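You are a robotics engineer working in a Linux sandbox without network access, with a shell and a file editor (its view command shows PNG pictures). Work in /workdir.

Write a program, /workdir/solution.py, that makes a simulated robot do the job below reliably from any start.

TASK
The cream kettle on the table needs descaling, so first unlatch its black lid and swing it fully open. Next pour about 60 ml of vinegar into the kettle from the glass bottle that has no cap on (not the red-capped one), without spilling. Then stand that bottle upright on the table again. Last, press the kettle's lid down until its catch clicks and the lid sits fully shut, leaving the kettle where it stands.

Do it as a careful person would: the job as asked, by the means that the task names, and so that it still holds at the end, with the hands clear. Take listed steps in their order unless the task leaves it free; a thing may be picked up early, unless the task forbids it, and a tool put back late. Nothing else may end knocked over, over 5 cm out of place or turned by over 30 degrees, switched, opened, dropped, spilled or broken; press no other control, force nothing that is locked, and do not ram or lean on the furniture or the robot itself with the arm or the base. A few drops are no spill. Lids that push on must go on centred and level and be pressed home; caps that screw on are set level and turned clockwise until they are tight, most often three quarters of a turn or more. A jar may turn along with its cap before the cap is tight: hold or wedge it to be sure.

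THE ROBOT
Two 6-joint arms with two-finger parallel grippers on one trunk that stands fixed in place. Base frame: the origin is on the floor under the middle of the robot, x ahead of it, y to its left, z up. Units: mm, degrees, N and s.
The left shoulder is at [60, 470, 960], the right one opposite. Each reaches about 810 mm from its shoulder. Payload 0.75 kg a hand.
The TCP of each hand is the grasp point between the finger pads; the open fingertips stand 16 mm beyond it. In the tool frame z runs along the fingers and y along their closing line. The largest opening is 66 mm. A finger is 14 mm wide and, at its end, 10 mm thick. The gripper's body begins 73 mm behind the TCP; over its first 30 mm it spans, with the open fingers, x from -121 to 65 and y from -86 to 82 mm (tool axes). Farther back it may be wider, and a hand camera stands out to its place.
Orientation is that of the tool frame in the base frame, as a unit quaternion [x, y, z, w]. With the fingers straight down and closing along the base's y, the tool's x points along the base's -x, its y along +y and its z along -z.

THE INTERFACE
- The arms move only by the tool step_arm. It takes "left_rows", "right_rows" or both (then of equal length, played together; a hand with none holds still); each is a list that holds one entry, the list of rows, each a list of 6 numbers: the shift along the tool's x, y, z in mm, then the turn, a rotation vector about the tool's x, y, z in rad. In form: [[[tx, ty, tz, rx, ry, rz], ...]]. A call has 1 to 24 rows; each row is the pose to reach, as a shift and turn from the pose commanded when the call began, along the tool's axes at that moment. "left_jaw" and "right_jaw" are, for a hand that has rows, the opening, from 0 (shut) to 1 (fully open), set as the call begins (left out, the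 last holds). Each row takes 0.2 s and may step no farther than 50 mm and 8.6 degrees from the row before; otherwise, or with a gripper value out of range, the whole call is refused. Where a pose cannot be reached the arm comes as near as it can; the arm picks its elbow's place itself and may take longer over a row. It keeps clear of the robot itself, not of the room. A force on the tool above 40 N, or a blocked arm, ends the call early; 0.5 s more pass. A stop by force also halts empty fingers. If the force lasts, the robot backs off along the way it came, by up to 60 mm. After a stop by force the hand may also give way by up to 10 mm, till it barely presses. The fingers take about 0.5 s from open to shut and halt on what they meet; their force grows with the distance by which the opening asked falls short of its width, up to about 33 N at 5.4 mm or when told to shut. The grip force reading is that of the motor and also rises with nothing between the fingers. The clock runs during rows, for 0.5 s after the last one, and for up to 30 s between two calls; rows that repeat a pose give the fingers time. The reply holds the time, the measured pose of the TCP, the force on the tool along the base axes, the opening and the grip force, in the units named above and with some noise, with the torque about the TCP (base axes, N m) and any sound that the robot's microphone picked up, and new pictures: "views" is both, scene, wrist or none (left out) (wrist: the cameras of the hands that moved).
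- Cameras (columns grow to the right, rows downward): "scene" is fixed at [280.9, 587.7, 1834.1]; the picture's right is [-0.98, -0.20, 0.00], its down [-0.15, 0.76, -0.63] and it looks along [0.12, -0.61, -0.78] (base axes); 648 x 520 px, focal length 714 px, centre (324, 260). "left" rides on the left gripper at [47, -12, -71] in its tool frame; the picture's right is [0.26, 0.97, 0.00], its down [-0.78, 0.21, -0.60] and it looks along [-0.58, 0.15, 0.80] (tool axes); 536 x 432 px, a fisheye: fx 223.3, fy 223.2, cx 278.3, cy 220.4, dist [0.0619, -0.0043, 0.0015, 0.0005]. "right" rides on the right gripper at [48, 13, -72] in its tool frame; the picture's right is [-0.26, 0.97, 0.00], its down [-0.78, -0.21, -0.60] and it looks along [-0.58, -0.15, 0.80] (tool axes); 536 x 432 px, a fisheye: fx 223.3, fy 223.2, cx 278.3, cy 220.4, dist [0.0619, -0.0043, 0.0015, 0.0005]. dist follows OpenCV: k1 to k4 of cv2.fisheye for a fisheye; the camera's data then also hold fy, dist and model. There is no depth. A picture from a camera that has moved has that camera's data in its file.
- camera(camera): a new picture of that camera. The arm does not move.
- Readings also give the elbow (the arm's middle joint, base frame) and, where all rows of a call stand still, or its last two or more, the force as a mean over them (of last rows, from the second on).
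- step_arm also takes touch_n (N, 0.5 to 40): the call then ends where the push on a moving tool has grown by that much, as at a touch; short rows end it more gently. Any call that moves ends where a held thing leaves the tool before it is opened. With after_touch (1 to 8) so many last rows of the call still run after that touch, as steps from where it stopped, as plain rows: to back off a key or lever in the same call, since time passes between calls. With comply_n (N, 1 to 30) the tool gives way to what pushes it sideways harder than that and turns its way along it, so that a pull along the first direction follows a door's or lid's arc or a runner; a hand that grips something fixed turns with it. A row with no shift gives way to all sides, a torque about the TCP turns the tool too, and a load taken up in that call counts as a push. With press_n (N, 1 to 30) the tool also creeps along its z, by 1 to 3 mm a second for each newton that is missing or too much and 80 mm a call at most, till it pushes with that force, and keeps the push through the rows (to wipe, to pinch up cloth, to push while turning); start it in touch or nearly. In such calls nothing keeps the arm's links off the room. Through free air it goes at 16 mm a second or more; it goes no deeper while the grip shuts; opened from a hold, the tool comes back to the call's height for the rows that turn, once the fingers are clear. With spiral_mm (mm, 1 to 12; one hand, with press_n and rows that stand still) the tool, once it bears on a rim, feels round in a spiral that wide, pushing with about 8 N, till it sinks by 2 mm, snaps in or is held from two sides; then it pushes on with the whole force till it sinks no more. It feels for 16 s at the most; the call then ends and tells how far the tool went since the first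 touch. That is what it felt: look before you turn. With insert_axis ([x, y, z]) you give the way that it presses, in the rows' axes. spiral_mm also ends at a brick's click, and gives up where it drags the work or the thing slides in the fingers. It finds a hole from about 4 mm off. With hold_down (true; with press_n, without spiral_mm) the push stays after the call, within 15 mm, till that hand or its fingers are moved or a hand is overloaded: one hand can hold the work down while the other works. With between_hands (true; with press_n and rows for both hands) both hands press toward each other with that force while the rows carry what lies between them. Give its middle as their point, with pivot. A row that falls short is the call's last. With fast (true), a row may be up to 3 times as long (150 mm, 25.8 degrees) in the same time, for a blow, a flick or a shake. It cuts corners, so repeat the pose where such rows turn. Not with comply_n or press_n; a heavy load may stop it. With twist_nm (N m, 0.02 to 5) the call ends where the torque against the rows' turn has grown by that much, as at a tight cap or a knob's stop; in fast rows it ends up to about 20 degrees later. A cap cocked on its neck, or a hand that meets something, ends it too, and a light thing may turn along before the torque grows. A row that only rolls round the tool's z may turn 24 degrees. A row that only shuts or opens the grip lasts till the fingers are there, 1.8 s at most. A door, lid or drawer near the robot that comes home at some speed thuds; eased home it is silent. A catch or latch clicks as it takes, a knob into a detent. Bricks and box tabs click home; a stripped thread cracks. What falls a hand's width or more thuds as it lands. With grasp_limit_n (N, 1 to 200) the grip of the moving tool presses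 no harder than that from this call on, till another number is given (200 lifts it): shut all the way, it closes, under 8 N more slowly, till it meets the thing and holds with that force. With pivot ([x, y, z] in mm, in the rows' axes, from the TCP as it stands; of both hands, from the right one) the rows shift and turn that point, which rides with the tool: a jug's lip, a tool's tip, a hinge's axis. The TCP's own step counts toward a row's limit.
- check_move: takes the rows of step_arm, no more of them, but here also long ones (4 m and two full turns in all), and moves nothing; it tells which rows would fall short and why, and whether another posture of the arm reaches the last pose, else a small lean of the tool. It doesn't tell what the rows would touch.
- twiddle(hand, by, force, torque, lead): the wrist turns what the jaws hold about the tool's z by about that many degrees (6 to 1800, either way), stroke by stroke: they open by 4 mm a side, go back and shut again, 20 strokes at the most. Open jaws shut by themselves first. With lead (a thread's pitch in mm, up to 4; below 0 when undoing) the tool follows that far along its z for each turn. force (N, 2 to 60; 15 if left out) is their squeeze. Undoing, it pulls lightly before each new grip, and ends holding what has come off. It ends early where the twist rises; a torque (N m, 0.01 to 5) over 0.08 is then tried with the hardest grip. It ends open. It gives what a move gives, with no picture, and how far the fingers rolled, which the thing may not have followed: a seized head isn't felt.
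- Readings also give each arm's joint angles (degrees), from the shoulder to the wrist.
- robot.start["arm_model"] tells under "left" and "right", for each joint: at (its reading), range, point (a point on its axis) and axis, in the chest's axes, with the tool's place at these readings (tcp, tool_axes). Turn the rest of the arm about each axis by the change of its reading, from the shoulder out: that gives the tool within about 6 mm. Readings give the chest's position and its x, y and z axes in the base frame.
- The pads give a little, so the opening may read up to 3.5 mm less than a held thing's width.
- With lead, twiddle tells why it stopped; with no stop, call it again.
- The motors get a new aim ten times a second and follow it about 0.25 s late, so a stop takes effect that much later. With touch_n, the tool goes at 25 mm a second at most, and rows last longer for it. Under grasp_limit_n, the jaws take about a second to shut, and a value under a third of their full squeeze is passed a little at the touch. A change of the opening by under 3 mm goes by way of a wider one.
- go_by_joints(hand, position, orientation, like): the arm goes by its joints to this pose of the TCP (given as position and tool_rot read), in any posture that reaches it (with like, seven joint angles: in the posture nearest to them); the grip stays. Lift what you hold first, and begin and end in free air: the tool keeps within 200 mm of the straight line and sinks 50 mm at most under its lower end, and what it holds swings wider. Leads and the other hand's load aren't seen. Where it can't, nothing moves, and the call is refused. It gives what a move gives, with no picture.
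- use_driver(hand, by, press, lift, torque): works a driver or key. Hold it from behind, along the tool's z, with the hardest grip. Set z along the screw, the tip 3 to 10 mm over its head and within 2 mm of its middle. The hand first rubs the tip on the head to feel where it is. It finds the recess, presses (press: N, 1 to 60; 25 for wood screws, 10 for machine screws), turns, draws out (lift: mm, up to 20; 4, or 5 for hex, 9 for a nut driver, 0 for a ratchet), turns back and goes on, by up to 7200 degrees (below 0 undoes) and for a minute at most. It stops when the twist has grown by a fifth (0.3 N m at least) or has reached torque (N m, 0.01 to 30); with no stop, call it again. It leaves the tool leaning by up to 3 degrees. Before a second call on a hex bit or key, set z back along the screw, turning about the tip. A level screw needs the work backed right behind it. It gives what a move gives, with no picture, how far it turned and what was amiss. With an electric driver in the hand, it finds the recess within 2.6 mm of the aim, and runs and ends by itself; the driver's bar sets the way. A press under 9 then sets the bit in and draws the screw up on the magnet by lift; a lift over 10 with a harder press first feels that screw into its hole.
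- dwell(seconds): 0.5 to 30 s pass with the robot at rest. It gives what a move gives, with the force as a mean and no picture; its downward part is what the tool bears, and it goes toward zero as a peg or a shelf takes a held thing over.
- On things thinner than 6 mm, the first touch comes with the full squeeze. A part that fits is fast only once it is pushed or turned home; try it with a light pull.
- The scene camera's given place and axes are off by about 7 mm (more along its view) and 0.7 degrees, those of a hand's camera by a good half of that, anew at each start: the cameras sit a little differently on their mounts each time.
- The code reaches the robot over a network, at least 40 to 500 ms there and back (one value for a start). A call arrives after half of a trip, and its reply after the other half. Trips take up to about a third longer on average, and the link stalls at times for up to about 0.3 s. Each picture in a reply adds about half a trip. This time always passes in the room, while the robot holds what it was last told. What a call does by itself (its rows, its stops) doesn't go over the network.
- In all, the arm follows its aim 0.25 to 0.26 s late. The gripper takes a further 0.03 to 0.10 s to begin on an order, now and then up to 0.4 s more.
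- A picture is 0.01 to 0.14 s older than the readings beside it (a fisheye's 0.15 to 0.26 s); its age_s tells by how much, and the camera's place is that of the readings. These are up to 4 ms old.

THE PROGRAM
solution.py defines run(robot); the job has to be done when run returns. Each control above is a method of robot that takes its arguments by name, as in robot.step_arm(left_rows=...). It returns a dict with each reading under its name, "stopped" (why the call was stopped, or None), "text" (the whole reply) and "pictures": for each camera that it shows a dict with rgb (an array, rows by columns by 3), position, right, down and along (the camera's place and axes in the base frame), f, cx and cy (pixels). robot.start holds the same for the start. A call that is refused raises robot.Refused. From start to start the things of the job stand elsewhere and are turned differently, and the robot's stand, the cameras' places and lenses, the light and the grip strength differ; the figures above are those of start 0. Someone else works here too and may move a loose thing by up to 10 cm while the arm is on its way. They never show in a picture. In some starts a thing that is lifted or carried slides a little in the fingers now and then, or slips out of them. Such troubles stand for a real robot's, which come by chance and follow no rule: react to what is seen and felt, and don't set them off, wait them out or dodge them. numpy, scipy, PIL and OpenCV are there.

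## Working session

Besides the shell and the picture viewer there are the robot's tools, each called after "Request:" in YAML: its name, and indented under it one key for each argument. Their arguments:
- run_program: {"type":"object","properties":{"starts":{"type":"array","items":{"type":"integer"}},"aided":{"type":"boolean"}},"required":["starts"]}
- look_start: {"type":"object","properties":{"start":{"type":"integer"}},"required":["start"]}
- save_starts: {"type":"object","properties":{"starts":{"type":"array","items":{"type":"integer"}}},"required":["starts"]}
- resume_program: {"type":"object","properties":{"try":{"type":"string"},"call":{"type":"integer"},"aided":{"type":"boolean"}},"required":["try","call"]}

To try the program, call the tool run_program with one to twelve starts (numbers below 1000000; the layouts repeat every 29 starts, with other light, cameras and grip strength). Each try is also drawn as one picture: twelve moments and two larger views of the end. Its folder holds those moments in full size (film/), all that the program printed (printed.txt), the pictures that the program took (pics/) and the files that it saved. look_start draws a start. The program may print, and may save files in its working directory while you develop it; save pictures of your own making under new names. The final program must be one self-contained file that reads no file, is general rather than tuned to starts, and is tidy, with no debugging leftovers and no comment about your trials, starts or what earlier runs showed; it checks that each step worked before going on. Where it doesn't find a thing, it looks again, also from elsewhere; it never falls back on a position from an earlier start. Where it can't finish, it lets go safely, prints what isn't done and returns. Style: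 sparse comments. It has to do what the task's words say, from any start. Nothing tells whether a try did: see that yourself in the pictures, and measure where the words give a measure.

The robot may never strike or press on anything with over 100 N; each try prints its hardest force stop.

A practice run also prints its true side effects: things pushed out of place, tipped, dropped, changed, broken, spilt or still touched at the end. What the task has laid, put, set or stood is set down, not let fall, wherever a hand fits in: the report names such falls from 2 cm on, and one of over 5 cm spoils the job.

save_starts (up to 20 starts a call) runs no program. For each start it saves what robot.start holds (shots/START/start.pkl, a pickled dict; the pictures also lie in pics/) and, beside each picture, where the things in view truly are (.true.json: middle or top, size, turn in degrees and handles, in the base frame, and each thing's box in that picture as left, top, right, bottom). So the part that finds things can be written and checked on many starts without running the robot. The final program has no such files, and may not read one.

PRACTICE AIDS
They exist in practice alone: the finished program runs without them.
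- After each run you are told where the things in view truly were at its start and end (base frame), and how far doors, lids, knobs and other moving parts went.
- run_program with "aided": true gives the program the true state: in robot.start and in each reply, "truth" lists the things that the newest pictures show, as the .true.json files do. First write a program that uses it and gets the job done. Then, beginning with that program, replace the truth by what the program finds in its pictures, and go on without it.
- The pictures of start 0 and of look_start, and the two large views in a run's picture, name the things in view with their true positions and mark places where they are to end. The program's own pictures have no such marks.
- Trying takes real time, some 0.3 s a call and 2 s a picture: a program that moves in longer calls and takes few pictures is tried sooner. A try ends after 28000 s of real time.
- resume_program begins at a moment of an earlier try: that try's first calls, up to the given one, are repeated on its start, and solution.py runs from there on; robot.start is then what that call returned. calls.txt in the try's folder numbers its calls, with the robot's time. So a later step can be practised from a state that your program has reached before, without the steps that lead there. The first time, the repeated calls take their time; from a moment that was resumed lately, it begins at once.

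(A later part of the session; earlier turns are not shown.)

```bash
cd /workdir; ls; wc -l src/*.py work/*.py; cat work/build.sh work/keep.sh work/p.sh; ls runs data
```

```text
__pycache__
data
pics
runs
shots
solution.py
src
start0
work
   155 src/a_geom.py
   247 src/b_vision.py
   161 src/c_shapes.py
    37 src/d_find.py
    79 src/e_arm.py
    96 src/f_world.py
   226 src/g_plan.py
   407 src/h_job.py
   118 work/base.py
    35 work/bundle.py
    40 work/cal_f.py
    56 work/cal_f2.py
    35 work/cal_f3.py
    31 work/cal_f4.py
    57 work/cal_k.py
    63 work/dev.py
    29 work/e1.py
    36 work/e2.py
    37 work/e3.py
    25 work/e4.py
    45 work/e5.py
    52 work/e6.py
   139 work/edge.py
    57 work/kin.py
    76 work/kmodel.py
    13 work/mont.py
    60 work/solid.py
    16 work/summ.py
    10 work/t1.py
    11 work/t2.py
    18 work/t3.py
    24 work/t4.py
    26 work/t_hand.py
    11 work/t_lay.py
    11 work/t_lens.py
    37 work/t_lid.py
    13 work/t_plan.py
    21 work/t_plan2.py
    29 work/t_pour.py
    52 work/u2.py
    40 work/util.py
    34 work/view.py
     2 work/x_fixed.py
  2767 total
#!/bin/bash
cd /workdir && cat src/[a-y]_*.py work/dev.py "$@" > solution.py && python3 -m py_compile solution.py && python3 -m pyflakes solution.py 2>/dev/null
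#!/bin/bash
# keep a copy of each run's pictures outside runs/
mkdir -p /workdir/data; for d in /workdir/runs/*/; do n=$(basename $d); if [ -d $d/pics ] && [ ! -d /workdir/data/$n ]; then mkdir /workdir/data/$n; cp $d/pics/*.png /workdir/data/$n/; fi; done
#!/bin/bash
# compact view of a run's print-out
grep -v " run \(left\|right\) " /workdir/runs/$1*/printed.txt | grep -v "^#.*GAUGE\|AIMED\| truth " | sed -e 's/share [0-9.]* //; s/  */ /g; s/\.0,/,/g; s/\.0\]/]/g; s/-0\. /0 /g; s/0\. /0 /g' | cut -c1-${2:-200}
data:
012_start1
012_start10
012_start2
012_start3

runs:
003_start0
004_start0
005_start9
006_start0
006_start9
007_start9
008_start9
009_start9
010_start9
011_start0
011_start9
012_start1
012_start10
012_start2
012_start3
```

```bash
cd /workdir; cat src/a_geom.py src/b_vision.py src/c_shapes.py
```

```text
import copy
import math

import cv2
import numpy as np
from scipy.spatial.distance import cdist
from scipy.spatial.transform import Rotation

X, Y, UP = np.eye(3)


# ---- Geometry ----

def norm(v):
    v = np.asarray(v, float)
    return v / np.maximum(np.linalg.norm(v, axis=-1, keepdims=True), 1e-9)


def turn(axis, deg):
    return cv2.Rodrigues(norm(axis) * math.radians(deg))[0]


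def rotvec(R):
    return Rotation.from_matrix(R).as_rotvec()


def pose(R=np.eye(3), p=(0, 0, 0)):
    T = np.eye(4)
    T[:3, :3], T[:3, 3] = R, p
    return T


def shift(*p):
    return pose(p=p)


def nudge(x):
    return pose(cv2.Rodrigues(np.radians(x[3:6]))[0], x[:3])


def inv(T):
    return pose(T[:3, :3].T, -T[:3, :3].T @ T[:3, 3])


def apply(T, points):
    return np.asarray(points, float) @ T[:3, :3].T + T[:3, 3]


def heading(deg):
    return turn(UP, deg)[:, 0]


def bearing(v):
    return math.degrees(math.atan2(v[1], v[0]))


def gap(A, B):
    return np.linalg.norm(A[:3, 3] - B[:3, 3]), math.degrees(np.linalg.norm(rotvec(A[:3, :3].T @ B[:3, :3])))


def line(A, B, mm=30.0, deg=6.0):
    d, a = gap(A, B)
    n, w = max(1, math.ceil(max(d / mm, a / deg))), rotvec(A[:3, :3].T @ B[:3, :3])
    return [pose(A[:3, :3] @ cv2.Rodrigues(w * s)[0], A[:3, 3] + s * (B[:3, 3] - A[:3, 3]))
            for s in np.arange(1, n + 1) / n]


def spaced(points, n):
    """n points along a polyline, with their tangents."""
    points = np.asarray(points, float)
    s = np.r_[0, np.cumsum(np.linalg.norm(np.diff(points, axis=0), axis=1))]
    t, h = (np.arange(n) + 0.5) / n * s[-1], s[-1] / n / 2
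    before, here, after = (np.column_stack([np.interp(t + d, s, c) for c in points.T]) for d in (-h, 0, h))
    return here, norm(after - before)


def circle(r, z, n, lo=0.0, hi=360.0):
    """Points, tangents and outward directions of a level arc."""
    a = np.radians(lo + (np.arange(n) + 0.5) / n * (hi - lo))
    out = np.column_stack([np.cos(a), np.sin(a), 0 * a])
    return out * r + UP * z, np.cross(UP, out), out


def to_revolved(P, profile):
    """Signed distance to a solid of revolution given as (z, r) pairs."""
    r, z = np.hypot(P[..., 0], P[..., 1]), P[..., 2]
    side = r - np.interp(z, profile[:, 0], profile[:, 1])
    ends = np.maximum(profile[0, 0] - z, z - profile[-1, 0])
    return np.hypot(np.maximum(side, 0), np.maximum(ends, 0)) + np.minimum(np.maximum(side, ends), 0)


def to_polyline(P, corners):
    corners, best = np.asarray(corners, float), np.inf
    for a, b in zip(corners, corners[1:]):
        s = np.clip((P - a) @ (b - a) / ((b - a) @ (b - a)), 0, 1)
        best = np.minimum(best, ((P - a - s[..., None] * (b - a)) ** 2).sum(-1))
    return np.sqrt(best)


# ---- The arms' kinematics ----

SHOULDER = {'left': np.array([60.0, 470.0, 960.0]), 'right': np.array([60.0, -470.0, 960.0])}
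UPPER, FORE, HAND = (60.0, 300.0), 300.0, 200.0
LOW = np.array([-175, -104, 2, -175, -105, -175.0])
HIGH = np.array([175, 70, 178, 175, 126, 175.0])
SIGNS = {'left': np.array([-1, 1, 1, -1, 1, -1.0]), 'right': np.ones(6)}
LEVEL = turn(Y, 90)


def tool_axes(azimuth, dip, roll=0.0):
    """Fingers point along the azimuth, dipped below the horizon; unrolled, the camera is underneath."""
    return turn(UP, azimuth) @ turn(Y, dip) @ LEVEL @ turn(UP, roll)


def forward(side, q):
    """Tool pose, elbow and wrist for six joint angles."""
    R = turn(UP, q[0]) @ turn(Y, q[1])
    elbow = SHOULDER[side] + R @ [UPPER[0], 0, UPPER[1]]
    R = R @ turn(Y, q[2] - 90)
    wrist = elbow + R[:, 0] * FORE
    R = R @ turn(X, q[3]) @ turn(Y, q[4]) @ turn(X, q[5])
    return pose(R @ LEVEL, wrist + R[:, 0] * HAND), elbow, wrist


def postures(side, T, spare=0.0):
    """The joint angles, elbow up and that far within their ranges, that reach a tool pose."""
    w = T[:3, 3] - HAND * T[:3, 2] - SHOULDER[side]
    out, d, upper = math.hypot(w[0], w[1]), np.linalg.norm(w), math.hypot(*UPPER)
    if not 60 < d < upper + FORE - 0.5:
        return []
    lean = math.degrees(math.atan2(*UPPER))
    a0 = bearing(w)
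    a1 = math.degrees(math.atan2(out, w[2]) - math.acos((upper ** 2 + d * d - FORE ** 2) / (2 * upper * d))) - lean
    a2 = 180 - math.degrees(math.acos((upper ** 2 + FORE ** 2 - d * d) / (2 * upper * FORE))) + lean
    M = (turn(UP, a0) @ turn(Y, a1 + a2 - 90)).T @ T[:3, :3] @ LEVEL.T
    found = []
    for s in (1, -1):
        wrist = np.degrees([math.atan2(s * M[1, 0], -s * M[2, 0]), s * math.acos(min(max(M[0, 0], -1), 1)),
                            math.atan2(s * M[0, 1], s * M[0, 2])])
        q = np.array([a0, a1, a2, *wrist])
        if np.all(q > LOW + spare) and np.all(q < HIGH - spare):
            found.append(q)
    return found


def follow(side, path, q, spare=0.0, jump=40.0):
    """Joint angles along a path of poses, or None where the arm cannot follow it smoothly."""
    qs = []
    for T in path:
        options = [o for o in postures(side, T, spare) if np.abs(o - q).max() < jump]
        if not options:
            return None
        q = options[0]
        qs.append(q)
    return np.array(qs)


# ---- Fitting outlines to pictures ----

STEP, ANY, DARK, LIGHT = range(4)
KIND, WEIGHT = 12, 13


def edges(P, along, bright=UP, kind=STEP, weight=1.0):
    """Outline rows: place, tangent, way to the brighter side, motion with the shape's setting, kind, weight."""
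    rest = [np.broadcast_to(v, (len(P), n)) for v, n in ((along, 3), (bright, 3), (0, 3), (kind, 1), (weight, 1))]
    return np.hstack([P, *rest])


def moved(T, E):
    return np.hstack([apply(T, E[:, :3]), (E[:, 3:12].reshape(-1, 3) @ T[:3, :3].T).reshape(-1, 9), E[:, 12:]])


def flanks(profile, n, eye, **kw):
    """Both sides of a surface of revolution, given as (z, r) pairs, as seen from the eye."""
    zr, t = spaced(profile, n)
    z, r, nr, nz = zr[:, 0], zr[:, 1], t[:, 0], -t[:, 1]
    c = (r - nz * (eye[2] - z) / np.maximum(nr, 1e-6)) / max(math.hypot(eye[0], eye[1]), 1e-6)
    parts = []
    for s in (-1, 1):
        a = math.atan2(eye[1], eye[0]) + s * np.arccos(np.clip(c, -1, 1))
        out = np.column_stack([np.cos(a), np.sin(a), 0 * a])
        P, N = out * r[:, None] + UP * z[:, None], out * nr[:, None] + UP * nz[:, None]
        E = edges(P, norm(np.cross(N, eye - P)), N, **kw)
        E[:, WEIGHT] *= np.abs(c) < 0.98
        parts.append(E)
    return np.vstack(parts)


def tube(centres, along, radius, eye, **kw):
    to_eye = eye - centres
    flat = to_eye - along * np.sum(to_eye * along, 1, keepdims=True)
    k = np.minimum(radius / np.linalg.norm(flat, axis=1, keepdims=True), 0.99)
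    parts = []
    for s in (-1, 1):
        N = s * norm(np.cross(along, to_eye)) * np.sqrt(1 - k * k) + norm(flat) * k
        E = edges(centres + radius * N, along, N, **kw)
        E[:, WEIGHT] *= np.linalg.norm(flat, axis=1) > 0.3 * np.linalg.norm(to_eye, axis=1)
        parts.append(E)
    return np.vstack(parts)


def sample(image, uv):
    uv = uv.astype(np.float32)
    return cv2.remap(image, uv[..., 0], uv[..., 1], cv2.INTER_LINEAR, borderMode=cv2.BORDER_REPLICATE)


def clearness(response, level, contrast):
    c = np.maximum(response, 0) / ((level + 30) * contrast)
    return c * c / (1 + c * c)


class View:
    """One picture and its lens. The camera sits at body @ mount; body is the hand, or the scene camera itself."""

    def __init__(self, pic, body=None, mount=np.eye(4)):
        self.rgb = np.asarray(pic['rgb'])[..., :3].astype(np.float32)
        self.smooth = cv2.GaussianBlur(self.rgb, (0, 0), 0.6)
        self.f, self.c = np.array([pic['f'], pic.get('fy', pic['f'])]), np.array([pic['cx'], pic['cy']])
        self.dist = pic['dist'] if pic.get('model') == 'fisheye' else None
        if body is None:
            axes = np.column_stack([pic['right'], pic['down'], pic['along']])
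            body = pose(Rotation.from_matrix(axes).as_matrix(), pic['position'])
        self.body, self.mount, self.maps = body, mount, {}
        self.usable = np.zeros(self.rgb.shape[:2], np.uint8)
        self.usable[4:-4, 4:-4] = 1

    def about(self, body, camera):
        """The same picture, with the camera at that pose and its errors reckoned about another body."""
        view = copy.copy(self)
        view.body, view.mount = body, inv(body) @ camera
        return view

    def pixels(self, P):
        """Pixels of points given in the camera's frame."""
        if self.dist is None:
            return P[..., :2] / np.maximum(P[..., 2:], 1.0) * self.f + self.c
        r = np.maximum(np.hypot(P[..., 0], P[..., 1]), 1e-9)
        t, k = np.arctan2(r, P[..., 2]), self.dist
        bent = t * (1 + t * t * (k[0] + t * t * (k[1] + t * t * (k[2] + t * t * k[3]))))
        return P[..., :2] * (bent / r)[..., None] * self.f + self.c

    def indices(self, uv):
        h, w = self.usable.shape
        return np.clip(uv[..., 1] + 0.5, 0, h - 1).astype(int), np.clip(uv[..., 0] + 0.5, 0, w - 1).astype(int)

    def shows(self, uv):
        return self.usable[self.indices(uv)] > 0

    def project(self, E):
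        """Pixels and unit normals (to the brighter side) of an outline given in the camera's frame."""
        uv = self.pixels(E[:, :3])
        t = norm(self.pixels(E[:, :3] + 0.5 * E[:, 3:6]) - uv)
        n = np.column_stack([t[:, 1], -t[:, 0]])
        side = np.sum((self.pixels(E[:, :3] + 0.5 * E[:, 6:9]) - uv) * n, 1)
        return uv, n * np.where(side < 0, -1, 1)[:, None]

    def nearest_edges(self, E, reach, contrast):
        """For each outline point: where the likeliest edge lies along its normal, and how clear it is."""
        uv, n = self.project(E)
        s = np.arange(-reach - 2, reach + 2.1, 0.5)
        across, t = uv[:, None] + s[:, None] * n[:, None], np.column_stack([-n[:, 1], n[:, 0]])
        p = sum(sample(self.smooth, across + k * t[:, None]) for k in (-1.5, 0, 1.5)) / 3
        odd, even = p[:, 5:-1] - p[:, 1:-5], 1.6 * (p[:, 3:-3] - (p[:, :-6] + p[:, 6:]) / 2)
        raw = np.choose(E[:, KIND, None].astype(int),
                        [odd.mean(2), np.sqrt((odd ** 2 + even ** 2).mean(2)), -even.mean(2), even.mean(2)])
        a, b, c = raw[:, :-2], raw[:, 1:-1], raw[:, 2:]
        where = s[4:-4] + 0.25 * np.clip((a - c) / np.minimum(a - 2 * b + c, -1e-6), -1, 1)
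        clear = clearness(b, p[:, 4:-4].mean(2), contrast) * ((b >= a) & (b > c))
        k, rows = (clear * np.exp(-1.5 * (where / reach) ** 2)).argmax(1), np.arange(len(E))
        return uv + where[rows, k, None] * n, n, clear[rows, k]

    def edge_maps(self, contrast, slack):
        """How clear an edge of each kind and of each of 16 directions lies within slack pixels."""
        if (contrast, slack) not in self.maps:
            g = cv2.GaussianBlur(self.rgb.mean(2), (0, 0), 1.0)
            gx, gy, gxx, gxy, gyy = (cv2.Sobel(g, -1, *d) / 4 for d in ((1, 0), (0, 1), (2, 0), (1, 1), (0, 2)))
            maps = np.zeros((4, 16) + g.shape, np.uint8)
            disc = cv2.getStructuringElement(cv2.MORPH_ELLIPSE, (2 * slack + 1,) * 2)
            for k in range(8):
                c, s = math.cos(k * math.pi / 8), math.sin(k * math.pi / 8)
                odd, aside = 1.3 * (gx * c + gy * s), 1.3 * np.abs(gy * c - gx * s)
                bend = 3 * (gxx * c * c + 2 * gxy * c * s + gyy * s * s)
                even = np.abs(bend) - np.abs(3 * (gxx + gyy) - bend)
                either = np.maximum(np.abs(odd) - aside, even)
                for kind, slots, response in ((STEP, [k], odd - aside), (STEP, [k + 8], -odd - aside),
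                                              (ANY, [k, k + 8], either), (DARK, [k, k + 8], even * (bend > 0)),
                                              (LIGHT, [k, k + 8], even * (bend < 0))):
                    clear = (255 * clearness(response, g, contrast)).astype(np.uint8)
                    maps[kind, slots] = cv2.blur(cv2.dilate(clear, disc), (3, 3))
            self.maps[contrast, slack] = maps
        return self.maps[contrast, slack]

    def merits(self, E, P, contrast, slack):
        """How well the outline E matches when its points are put at each of the placings P."""
        n = self.project(E)[1]
        slot = np.round(np.arctan2(n[:, 1], n[:, 0]) * 8 / math.pi).astype(int) % 16
        at = self.indices(self.pixels(P))
        w = self.usable[at] * E[:, WEIGHT]
        found = self.edge_maps(contrast, slack)[(E[:, KIND].astype(int), slot) + at] / 255
        return (found * w).sum(-1) / (0.6 * w.sum(-1) + 0.4 * E[:, WEIGHT].sum() + 1e-6)


class Fit:
    """A shape placed in a view. The unknowns: the error of the camera's body (6), the shape's slide and
    turn on the table (3) and its setting (1); spread says how far each may be off."""

    def __init__(self, view, shape, place, setting, spread, x=(0,) * 10):
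        self.view, self.shape, self.start, self.setting0 = view, shape, place, setting
        self.spread, self.x = np.maximum(spread, 1e-3), np.array(x, float)

    def placed(self, x):
        T = self.start @ pose(turn(UP, x[8]))
        T[:2, 3] += x[6:8]
        return T

    def in_body(self, x):
        return inv(self.view.body @ nudge(x)) @ self.placed(x)

    def in_camera(self, x):
        return inv(self.view.mount) @ self.in_body(x)

    place = property(lambda self: self.placed(self.x))
    held = property(lambda self: self.in_body(self.x))
    setting = property(lambda self: self.setting0 + self.x[9])

    def outline(self):
        T = self.in_camera(self.x)
        E = self.shape.outline(inv(T)[:3, 3], self.setting)
        return E[E[:, WEIGHT] > 0]

    def refine(self, reaches=(8, 6, 4, 3, 3)):
        view = self.view
        for reach in reaches:
            E, x0 = self.outline(), self.x.copy()
            seen = moved(self.in_camera(x0), E)
            weight = E[:, WEIGHT] * view.shows(view.pixels(seen[:, :3]))
            target, n, clear = view.nearest_edges(seen, reach, self.shape.contrast)

            def misses(x):
                P = apply(self.in_camera(x), E[:, :3] + (x[9] - x0[9]) * E[:, 9:12])
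                return np.sum((view.pixels(P) - target) * n, 1)

            r = misses(x0)
            J = np.column_stack([(misses(x0 + 0.01 * d) - r) / 0.01 for d in np.eye(10)])
            dx, prior = np.zeros(10), (0.6 + reach / 4) ** 2 / self.spread ** 2
            for scale in (reach / 2, reach / 3, reach / 4, reach / 5, reach / 5):
                w = weight * clear / (1 + ((r + J @ dx) / scale) ** 2)
                H = J.T @ (J * w[:, None]) + np.diag(prior)
                dx = -np.linalg.solve(H, J.T @ (w * r) + prior * x0)
            self.x = x0 + dx
        self.support = weight @ (clear * np.exp(-0.5 * (r + J @ dx) ** 2))
        self.share = self.support / (weight.sum() + 5)
        self.merit = self.support / (0.6 * weight.sum() + 0.4 * E[:, WEIGHT].sum() + 5) \
            - 0.002 * np.sum((self.x / self.spread) ** 2)
        self.covariance = np.linalg.inv(H) * (0.6 + reach / 4) ** 2
        return self

    def search(self, keep=4, tries=6000):
        """Draw placings within the spread, then refine the likeliest of them."""
        E, T = self.outline(), self.in_camera(self.x)
        seen = moved(T, E)
        J = np.stack([(apply(self.in_camera(self.x + 0.01 * d), E[:, :3] + 0.01 * d[9] * E[:, 9:12]) - seen[:, :3]) * 100
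                      for d in np.eye(10)])
        rng = np.random.default_rng(0)
        xs = rng.normal(size=(tries, 10)) * self.spread * 1.2
        seeds = np.zeros((1, 10))
        for slack, count, narrow in ((5, 40, 0.25), (3, 4 * keep, 0)):
            xs = np.vstack([xs, seeds])
            P = (seen[:, :3] + np.tensordot(xs, J, 1)).astype(np.float32)
            merit = self.view.merits(seen, P, self.shape.contrast, slack) - 0.002 * np.sum((xs / self.spread) ** 2, 1)
            seeds = xs[np.argsort(-merit)[:count]]
            xs = (seeds + rng.normal(size=(tries // 2 // count, count, 10)) * self.spread * narrow).reshape(-1, 10)
        chosen = []
        for x in seeds:
            uv = self.view.pixels(seen[:, :3] + np.tensordot(x, J, 1))
            if len(chosen) < keep and all(np.abs(uv - other).mean() > 2.5 for _, other in chosen):
                chosen.append((x, uv))
        fits = [Fit(self.view, self.shape, self.start, self.setting0, self.spread, self.x + x).refine((12, 8, 6, 4, 3, 3))
                for x in [x for x, _ in chosen] + [0]]
        return max(fits, key=lambda fit: fit.merit)


def scan(view, shape, setting, low, high, height, step, slack, keep, yaw=0.0):
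    """The likeliest places for a shape that stands at that height anywhere between two corners."""
    camera = inv(view.body @ view.mount)
    span = np.arange(-45, 45, step) + step / 2
    offsets = np.stack(np.meshgrid(span, span, [0]), -1).reshape(-1, 3)
    places, merits = [], []
    for x in np.arange(low[0] + 45, high[0] + 45, 90):
        for y in np.arange(low[1] + 45, high[1] + 45, 90):
            T = camera @ pose(turn(UP, yaw), [x, y, height])
            if view.shows(view.pixels(apply(T, [[0, 0, 0], [0, 0, 100], [0, 0, 200]]))).any():
                E = shape.outline(inv(T)[:3, 3], setting)
                E = moved(T, E[E[:, WEIGHT] > 0])
                merits += list(view.merits(E, E[:, :3] + (offsets @ camera[:3, :3].T)[:, None], shape.contrast, slack))
                places += list(offsets + [x, y, height])
    places, merits, best = np.array(places), np.array(merits), []
    while len(best) < keep and len(merits) and merits.max() > 0:
        best.append((places[merits.argmax()], merits.max()))
        merits[np.linalg.norm(places - best[-1][0], axis=1) < 25] = 0
    return best


# ---- The things, each in its own frame with the origin on the table ----

TABLE = 820.0
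HINGE, KNOB, OPEN = np.array([58.0, 0, 199.0]), np.array([-14.5, 0, 220.5]), 82.0


def lid_frame(deg):
    return pose(p=HINGE) @ pose(turn(Y, deg)) @ pose(p=-HINGE)


KP = dict(r14=78.1, r30=77.8, r60=74.5, r100=70.1, r140=65.9, r170=61.7, r190=58.6, band=15.5, rband=78.4, rfoot=77.4, lr=56.2, lz=196.5, lt=2.8, chord=39.9, d45=204.5, d30=207.6, d15=208.8, kr=7.2, kz=220.1, kt=4.5, kx=-13.8, stem=5.2, ht=11.1, hz0=179.4, hz1=177.4, hx1=100.3, hx2=120.5, hz2=160.1, hx3=126.0, hz3=77.4, hx4=107.1, hz4=44.6, hz5=37.1, ga=12.2, gaz=-102.4, g0=33.3, g1=143.2, sx=80.1, s15=70.0, s30=59.9, s45=57.4, rim=58.9, rz=189.8, sz=194.1)
BP = dict(r=28.2, z1=103.6, r120=23.9, r135=18.2, r150=13.4, r160=13.2, lip=13.1, lipz=183, ring=15.4, ringz=166.8, disc=26.9, foot=27.3, footz=1.3)


class Kettle:
    """x points to the handle; the setting is the lid's angle."""
    contrast, least, likely, sure = 0.2, 0.15, 0.25, 0.33
    p = KP

    @classmethod
    def outline(cls, eye, deg, p=None, raw=False):
        p = p or cls.p
        wall = np.array([[16, p['r14']], [30, p['r30']], [60, p['r60']], [100, p['r100']], [140, p['r140']], [170, p['r170']], [190, p['r190']]])
        sides = flanks(wall, 14, eye, kind=ANY)
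        sides[:, WEIGHT] *= (sides[:, 2] < 150) | (sides[:, 0] > -40)
        a, b, c, d = np.array([p['hx1'], p['hz1']]), np.array([p['hx2'], p['hz2']]), np.array([p['hx3'], p['hz3']]), np.array([p['hx4'], p['hz4']])
        def bend(a, da, b, db):
            k = np.linalg.solve(np.column_stack([da, -db]), b - a); m = a + k[0] * da
            return [(1 - s) ** 2 * a + 2 * s * (1 - s) * m + s * s * b for s in np.linspace(0, 1, 4)]
        s0, e0 = np.array([66, p['hz0']]), np.array([84, p['hz5']])
        bar = np.insert(np.array([s0] + bend(a, a - s0, b, c - b) + bend(c, c - b, d, e0 - d) + [e0]), 1, 0, axis=1)
        cls.bar = bar
        ang = np.linspace(-180, 180, 181)
        from scipy.interpolate import PchipInterpolator
        rr = PchipInterpolator([-180, -55, -42, -26, -12, 0, 12, 26, 42, 55, 180], [p['rim'], p['rim'], p['s45'], p['s30'], p['s15'], p['sx'], p['s15'], p['s30'], p['s45'], p['rim'], p['rim']])(ang)
        rim = np.column_stack([-rr * np.cos(np.radians(ang)), rr * np.sin(np.radians(ang)), p['rz'] + (p['sz'] - p['rz']) * (rr - p['rim']) / 23])
        lip = edges(*spaced(rim, 48), kind=ANY, weight=0.6)
        lip[:, 6:9] = UP
        lip[:, WEIGHT] *= lip[:, 0] < (50 if deg > 10 else -36)
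        solid = np.vstack([sides, tube(*spaced(bar, 24), p['ht'], eye), lip])

        band, t, out = circle(p['rband'], p['band'], 44)
        foot = circle(p['rfoot'], 0, 44)[0]
        marks = [edges(band, t, UP - 0.3 * out), edges(foot, t, 0.3 * out - UP)]
        z = np.linspace(p['g0'] + 6, p['g1'] - 6, 7)
        r = np.interp(z, *wall.T) + 0.5
        for s in (-1, 1):
            P = np.column_stack([np.sqrt(r * r - p['ga'] ** 2), 0 * z + s * p['ga'], z])
            marks.append(moved(pose(turn(UP, p['gaz'])), edges(P, norm(np.gradient(P, axis=0)), s * Y)))
            h = p['g0'] if s < 0 else p['g1']
            marks.append(edges(*circle(np.interp(h, *wall.T) + 0.5, h, 2, p['gaz'] - 5, p['gaz'] + 5)[:2], UP * s))
        marks = np.vstack(marks)
        marks[:, WEIGHT] *= np.sum(norm(marks[:, :2]) * norm(eye - marks[:, :3])[:, :2], 1) > -0.05 - 0.1 * (marks[:, 2] > 5)

        L = lid_frame(deg)
        e = apply(inv(L), eye)
        knob = np.array([p['kx'], 0, 0])
        half, w = math.degrees(math.acos(-p['chord'] / p['lr'])), math.sqrt(p['lr'] ** 2 - p['chord'] ** 2)
        dome = np.array([[p['lz'] + p['lt'], p['lr']], [p['d45'], 45], [p['d30'], 30], [p['d15'], 15]])
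        top = flanks(dome, 8, e)
        top[:, WEIGHT] *= top[:, 0] > -p['chord']
        head = np.vstack([tube(*circle(p['kr'], p['kz'], 14)[:2], p['kt'], e - knob, kind=ANY),
                          flanks([[212, p['stem']], [217, p['stem']]], 2, e - knob)])
        head[:, :3] += knob
        lid = np.vstack([tube(*circle(p['lr'], p['lz'], 36, -half, half)[:2], p['lt'], e), top,
                         tube(*spaced([[-p['chord'], -w, p['lz']], [-p['chord'], w, p['lz']]], 9), p['lt'], e), head])
        lid[:, 9:12] = np.cross(Y, lid[:, :3] - HINGE) * math.pi / 180
        E = np.vstack([marks, solid, moved(L, lid)])
        if raw:
            return E

        start = E[:, :3] + 1.5 * norm(E[:, 6:9])
        start[:len(marks)] = marks[:, :3] + 2 * norm(marks[:, :3] * [1, 1, 0])
        t = np.r_[np.arange(-120, -10, 5), np.arange(-10, 10, 2), np.arange(10, 160, 5)]
        Q = start[:, None] + t[:, None] * norm(eye - start)[:, None]
        body = to_revolved(Q, np.vstack([[0, p['rfoot'] - 1], wall, [193, 57]])) < -0.5
        body &= (Q[..., 2] < 150) | (np.hypot(Q[..., 0], Q[..., 1]) > 53)
        in_lid = apply(inv(L), Q)
        plate = np.vstack([[p['lz'] - p['lt'], p['lr']], [p['lz'], p['lr'] + p['lt']], dome])
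        black = (to_revolved(in_lid, plate) < 0) & (in_lid[..., 0] > -p['chord'] - p['lt'])
        black |= to_polyline(Q, np.vstack([[55, 0, 180], bar[1:-1], [72, 0, 38]])) < p['ht'] - 1
        black |= to_polyline(Q, [HINGE - 15 * Y, HINGE + 15 * Y]) < 5
        cap = np.hypot(np.maximum(np.hypot(in_lid[..., 0] - knob[0], in_lid[..., 1]) - p['kr'], 0), in_lid[..., 2] - p['kz']) < p['kt']
        behind = (black | cap)[:, t < 0] & (np.cumsum(body[:, t < 0][:, ::-1], 1)[:, ::-1] == 0)
        behind[:len(marks)] = False
        behind[-len(head):] = cap[-len(head):, t < 0]
        E[-len(head):, WEIGHT] *= np.where(black[-len(head):].any(1), 0.5, 1)
        E[:, WEIGHT] *= ~(body | black | cap)[:, t >= 0].any(1) & ~behind.any(1)
        return E


class Bottle:
    """The setting is the height of the vinegar."""
    contrast, least, likely, sure = 0.07, 0.15, 0.25, 0.33
    p = BP

    @classmethod
    def outline(cls, eye, level, p=None, raw=False):
        p = p or cls.p
        wall = [[4, p['r']], [p['z1'], p['r']], [120, p['r120']], [135, p['r135']], [150, p['r150']], [160, p['r160']]]
        lip = edges(*circle(p['lip'], p['lipz'], 16)[:2], kind=DARK if eye[2] > 230 else ANY)
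        ring = edges(*circle(p['ring'], p['ringz'], 20)[:2], kind=LIGHT if eye[2] > 230 else ANY, weight=1.5)
        foot = edges(*circle(p['foot'], p['footz'], 24)[:2], kind=ANY, weight=0.7)
        disc = edges(*circle(p['disc'], level, 32))
        disc[:, 9:12] = UP
        for E, limit in ((ring, -0.3), (foot, 0.0)):
            E[:, WEIGHT] *= np.sum(norm(E[:, :2]) * norm(eye - E[:, :3])[:, :2], 1) > limit
        disc[:, WEIGHT] *= level > 0 and norm(eye - UP * level)[2] > 0.15
        return np.vstack([flanks(wall, 22, eye, kind=ANY, weight=0.7), flanks([[168, p['lip']], [181, p['lip']]], 2, eye, kind=ANY, weight=0.7), lip, ring, foot, disc])


# ---- The hands ----

MOUNT = {side: pose(Rotation.from_matrix([[0.256 * k, -0.7758, -0.5769], [0.9667, 0.2054 * k, 0.1526 * k],
                                          [0, -0.5967, 0.8025]]).as_matrix(), [48.2, -12.7 * k, -72.5])
         for side, k in (('left', 1), ('right', -1))}


def on_finger(s, opening, x, z, out=0.0):
    return [x, s * (opening / 2 + out + 0.085 * (16 - z)), z]


class Fingers:
    """The fingers' edges as the hand's own camera sees them; the setting is the opening."""
    contrast = 0.6

    @staticmethod
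    def outline(eye, opening):
        parts = []
        for s in (-1, 1):
            pieces = [((-1.6, 16.1), (-22.9, -48), [-1, -s / 2, 0], 16), ((8.8, 16.1), (-1.6, 16.1), [0, -0.3 * s, 1], 3)]
            if s * eye[1] < 0:
                pieces += [((8.8, 16.1), (22.2, -30), [1, 0, 0.3], 12), ((4, -56), (16, -56), UP, 4)]
            else:
                pieces += [((8.8, 16.1), (22.2, -30, 5), [1, s / 2, 0.5], 12)]
            parts += [edges(*spaced([on_finger(s, opening, *a), on_finger(s, opening, *b)], n), bright)
                      for a, b, bright, n in pieces]
        return np.vstack(parts)


def hand_view(pic, tool, mount, opening):
    """A hand camera's picture, less what the fingers and the lens's border hide."""
    view = View(pic, tool, mount)
    free = cv2.circle(np.zeros_like(view.usable), tuple(int(c) for c in view.c), 262, 1, -1)
    shape = [(8.8, 16, 2), (22, -30, 8), (27, -40, 16), (30, -50, 22), (24, -72, 24), (-22, -72, 0), (-23, -48, 0), (-1.6, 16, 0)]
    for s in (-1, 1):
        for deep in (0, 1):
            corners = [on_finger(s, opening, x, z, out * deep) for x, z, out in shape + shape[:1]]
            uv = view.pixels(apply(inv(mount), spaced(corners, 150)[0]))
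            cv2.fillPoly(free, [uv.round().astype(np.int32)], 0)
    view.usable &= cv2.erode(free, np.ones((9, 9), np.uint8))
    return view


def fit_mount(side, pic, opening):
    """Where the camera truly sits on the hand, from the fingers in its picture."""
    mount = MOUNT[side]
    fit = Fit(View(pic, mount), Fingers, np.eye(4), opening, [3, 2, 5, 0.35, 0.35, 0.35, 0, 0, 0, 0]).search(tries=2000)
    return inv(fit.held), fit.share
```

```bash
cd /workdir; cat src/d_find.py src/e_arm.py src/f_world.py
```

```text
# ---- Finding the things anywhere on the table ----

REGION = np.array([[200.0, -540.0], [740.0, 450.0]])
SCENE_ERROR, HAND_ERROR = [5, 5, 9, 0.5, 0.5, 0.5], [8, 8, 8, 3, 3, 3]
FULL = 82.0


def body_error(view):
    return SCENE_ERROR if view.dist is None else HAND_ERROR


def colour_at(fit, points):
    uv = fit.view.pixels(apply(fit.in_camera(fit.x), points))
    return sample(fit.view.smooth, uv[None])[0][fit.view.shows(uv)]


def find_kettle(view, lid=0.0, region=REGION):
    fits = []
    for p, _ in scan(view, Kettle, lid, *region, TABLE, 7.5, 4, 3):
        turns = [(scan(view, Kettle, lid, p - 45, p + 44, TABLE, 4.5, 3, 1, yaw), yaw) for yaw in range(0, 360, 15)]
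        for _, place, yaw in sorted([(-best[0][1], tuple(best[0][0]), yaw) for best, yaw in turns if best])[:2]:
            fits.append(Fit(view, Kettle, pose(turn(UP, yaw), place), lid, body_error(view) + [15, 15, 10, 0]).refine())
    best = max(fits, key=lambda fit: fit.merit, default=None)
    return best and Fit(view, Kettle, best.place, lid, body_error(view) + [4, 4, 6, 0]).search()


def capped(fit):
    rgb = colour_at(fit, np.vstack([circle(r, z, 6)[0] for r in (4, 10) for z in (172, 180)]))
    return np.sum(rgb[:, 0] > 1.5 * rgb[:, 1:].max(1) + 10) > 5


def find_bottle(view, level=FULL, region=REGION):
    fits = [Fit(view, Bottle, pose(p=p), level, body_error(view) + [8, 8, 0, 3]).refine((4, 3, 3, 2, 2))
            for p, _ in scan(view, Bottle, level, *region, TABLE, 3, 2, 8)]
    return max((fit for fit in fits if not capped(fit)), key=lambda fit: fit.merit, default=None)


# ---- Driving an arm ----

class Trouble(Exception):
    pass


class Arm:
    """Moves so that the readings, not the commands, follow a path: it allows for sag and joint friction."""

    def __init__(self, robot, side):
        self.robot, self.side, self.heard = robot, side, ''
        self.read(robot.start)
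        self.aim, self.home = self.at.copy(), self.q.copy()
        self.trim, self.drag = np.zeros(6), np.zeros(6)
        pic = robot.start['pictures'][side]
        self.given = inv(self.at) @ View(pic).body
        self.mount = fit_mount(side, pic, self.opening)[0]
        self.lens = hand_view(pic, self.at, self.mount, self.opening)

    def read(self, reply):
        side = self.side
        self.at = pose(Rotation.from_quat(reply[side + '_tool_rot']).as_matrix(), reply[side + '_position'])
        self.q = np.delete(reply[side + '_joint angles'], 2) * SIGNS[side]
        self.q = min(postures(side, self.at, -3) + [self.q + 0.5], key=lambda q: np.abs(q - self.q).sum())
        self.opening, self.force = reply[side + '_opening'], np.array(reply[side + '_wrist_force'])
        self.heard += reply['text']

    def send(self, aims, opening=None, **options):
        rows, last = [], self.aim
        for T in aims:
            rows += line(last, T, 48, 8.3)[:-1] + [T]
            last = T
        if opening is not None:
            options[self.side + '_jaw'] = min(opening / 66, 1.0)
        for i in range(0, len(rows), 24):
            steps = [inv(self.aim) @ T for T in rows[i:i + 24]]
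            options[self.side + '_rows'] = [[[float(v) for v in (*D[:3, 3], *rotvec(D[:3, :3]))] for D in steps]]
            reply = self.robot.step_arm(**options)
            self.read(reply)
            self.aim = rows[i:i + 24][-1]
            if reply['stopped'] or 'out of reach' in reply['text']:
                trace('STOPPED', reply['stopped'], reply['text'][:300])
                self.aim = self.at.copy()
                raise Trouble('the %s arm stopped short: %s' % (self.side, reply['stopped'] or 'out of reach'))

    def run(self, qs, learn=0.5, **options):
        """Follow a path of joint angles."""
        aims, last = [], self.q
        for q in qs:
            self.drag, last = np.clip(self.drag + (q - last) / 0.3, -1, 1), q
            out = np.linalg.norm((forward(self.side, q)[2] - SHOULDER[self.side])[:2])
            friction, sag = np.array([0.05, 0.0021 * out, 0.35, 0.1, 0.25, 0.1]), Y[:2] * 0.004 * (out - 150)
            ahead = q + self.trim + friction * self.drag - np.r_[sag, 0, 0, 0, 0]
            aims.append(forward(self.side, np.clip(ahead, LOW + 0.5, HIGH - 0.5))[0])
        self.send(aims + aims[-1:], **options)
        self.trim = np.clip(self.trim + learn * np.clip(last - self.q, -1.5, 1.5), -4, 4)
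        trace('run', self.side, len(qs), 'at', self.at[:3, 3].round(1), 'err', (self.at - forward(self.side, last)[0])[:3, 3].round(1), (self.q - last).round(2), 'trim', self.trim.round(1), 'F', self.force, 'open', self.opening)

    def glide(self, path, **options):
        qs = follow(self.side, path, self.q)
        if qs is None:
            raise Trouble('the %s arm cannot follow its path' % self.side)
        self.run(qs, **options)

    def move(self, T, mm=22.0, deg=5.0, within=None, **options):
        self.glide(line(self.at, T, mm, deg), **options)
        for _ in range(4 if within else 0):
            if gap(self.at, T)[0] > within:
                self.glide([T])

    def grip(self, opening, rows=5, **options):
        self.send([self.aim] * rows, opening, **options)

    def look(self):
        reply = self.robot.camera(camera=self.side)
        pic, self.heard = reply['pictures'][self.side], self.heard + reply['text']
        return hand_view(pic, View(pic).body @ inv(self.given), self.mount, self.opening)


# ---- Keeping clear ----

def block(lo, hi, step=20):
    axes = [np.linspace(a, b, math.ceil((b - a) / step) + 1) for a, b in zip(lo, hi)]
    P = np.stack(np.meshgrid(*axes, indexing='ij'), -1).reshape(-1, 3)
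    return P[((P == lo) | (P == hi)).sum(1) > 1]


def balls(points, radius=0.0):
    return np.column_stack([points, np.broadcast_to(radius, len(points))])


def carried(T, S):
    return balls(apply(T, S[:, :3]), S[:, 3])


def finger_balls(opening):
    return balls([[3 + k * (5.2 + 0.3 * (16 - max(z, -40))), s * (opening / 2 + out * (6 + 0.3 * (16 - z))), z]
                  for z in (16, 4, -10, -25, -40, -60) for k in (-1, 1) for s in (-1, 1) for out in (0, 1)])


PALM = balls(np.vstack([block((-30, -86, -103), (30, 86, -73)), block((30, -30, -100), (65, 30, -64)),
                        block((-121, -22, -125), (-75, 22, -76)), block((-75, -14, -135), (-30, 14, -100))]))
OPEN_FINGERS = finger_balls(66)
POT = np.array([[0, 79], [30, 79], [190, 60], [196, 60.0]])
DOME = np.array([[194, 59], [199, 58], [204.5, 45], [207.6, 30], [209, 15.0]])
GLASS = np.array([[0, 29], [105, 29], [150, 14], [183, 16.0]])
GLASS_BALLS = balls(np.outer([15, 45, 75, 100, 125, 150, 171], UP), [31, 31, 31, 30, 25, 16, 17])


def to_plate(P):
    return np.maximum(to_revolved(P, DOME), -43 - P[:, 0])


def limbs(side, q):
    """The tool's pose, and balls round the upper arm, the forearm and the wrist."""
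    T, elbow, wrist = forward(side, q)
    chain = [np.linspace(SHOULDER[side], elbow, 6)[1:], np.linspace(elbow, wrist, 8)[1:],
             apply(T, [[0, 0, -165], [0, 0, -130]])]
    return T, balls(np.vstack(chain), 42.0)


def whole_arm(side, q):
    T, links = limbs(side, q)
    return np.vstack([links, carried(T, PALM[::3]), carried(T, OPEN_FINGERS[::3])])


def between(S, others):
    return (cdist(S[:, :3], others[:, :3]) - S[:, 3:] - others[:, 3]).min()


def to_pot(P):
    handle = to_polyline(P, [[55, 0, 180], [108, 0, 177], [121, 0, 160], [126, 0, 65], [107, 0, 45], [75, 0, 37]]) - 13
    spout = to_polyline(P, [[-45, -25, 186], [-73, 0, 188], [-45, 25, 186]]) - 9
    switch = to_polyline(P, [[35, -66, 22], [56, -106, 22]]) - 18
    return np.min([to_revolved(P, POT), handle, spout, switch], 0)


class Thing:
    """place is where it stands; seen is where the readings of the arm that last looked put it."""

    def __init__(self, shape, setting):
        self.shape, self.setting = shape, setting
        self.place = self.seen = shift(2000, 0, TABLE)


class World:
    def __init__(self, lenses):
        self.kettle, self.bottle = Thing(Kettle, 0.0), Thing(Bottle, FULL)
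        self.lenses, self.holder, self.load = lenses, None, None

    def room(self, S, lid=None, ignore=''):
        """The least distance from these balls to the table, the clutter at its back and the things."""
        P, far = S[:, :3], max(self.kettle.place[0, 3], self.bottle.place[0, 3]) + 130
        d = [P[:, 2] - TABLE - 15 * (P[:, 0] < 220), np.maximum(far - P[:, 0], P[:, 2] - TABLE - 130), P[:, 0] + 100]
        if not self.holder and ignore != 'bottle':
            d.append(to_revolved(apply(inv(self.bottle.place), P), GLASS))
        d, P = np.min(d, 0), apply(inv(self.kettle.place), P)
        near = np.linalg.norm(P - [20, 0, 160], axis=1) < 260
        if near.any():
            on_lid = apply(inv(lid_frame(self.kettle.setting if lid is None else lid)), P[near])
            lid_parts = [to_plate(on_lid), np.linalg.norm(on_lid - KNOB, axis=1) - 12] if ignore != 'lid' else []
            d[near] = np.min([d[near], to_pot(P[near])] + lid_parts, 0)
        return (d - S[:, 3]).min()

    def arm_room(self, side, q, others=None, lid=None, fingers=True):
        """The room round an arm and its load."""
        T, links = limbs(side, q)
        palm = carried(T, PALM)
        S = [links, palm] + [carried(T, OPEN_FINGERS)] * fingers
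        if self.holder == side:
            S.append(carried(T @ self.load, GLASS_BALLS))
        S, own = np.vstack(S), between(palm, links[:11]) + 15
        return min(self.room(S, lid), own if own < 15 else 200, 200 if others is None else between(S, others) - 15)
```

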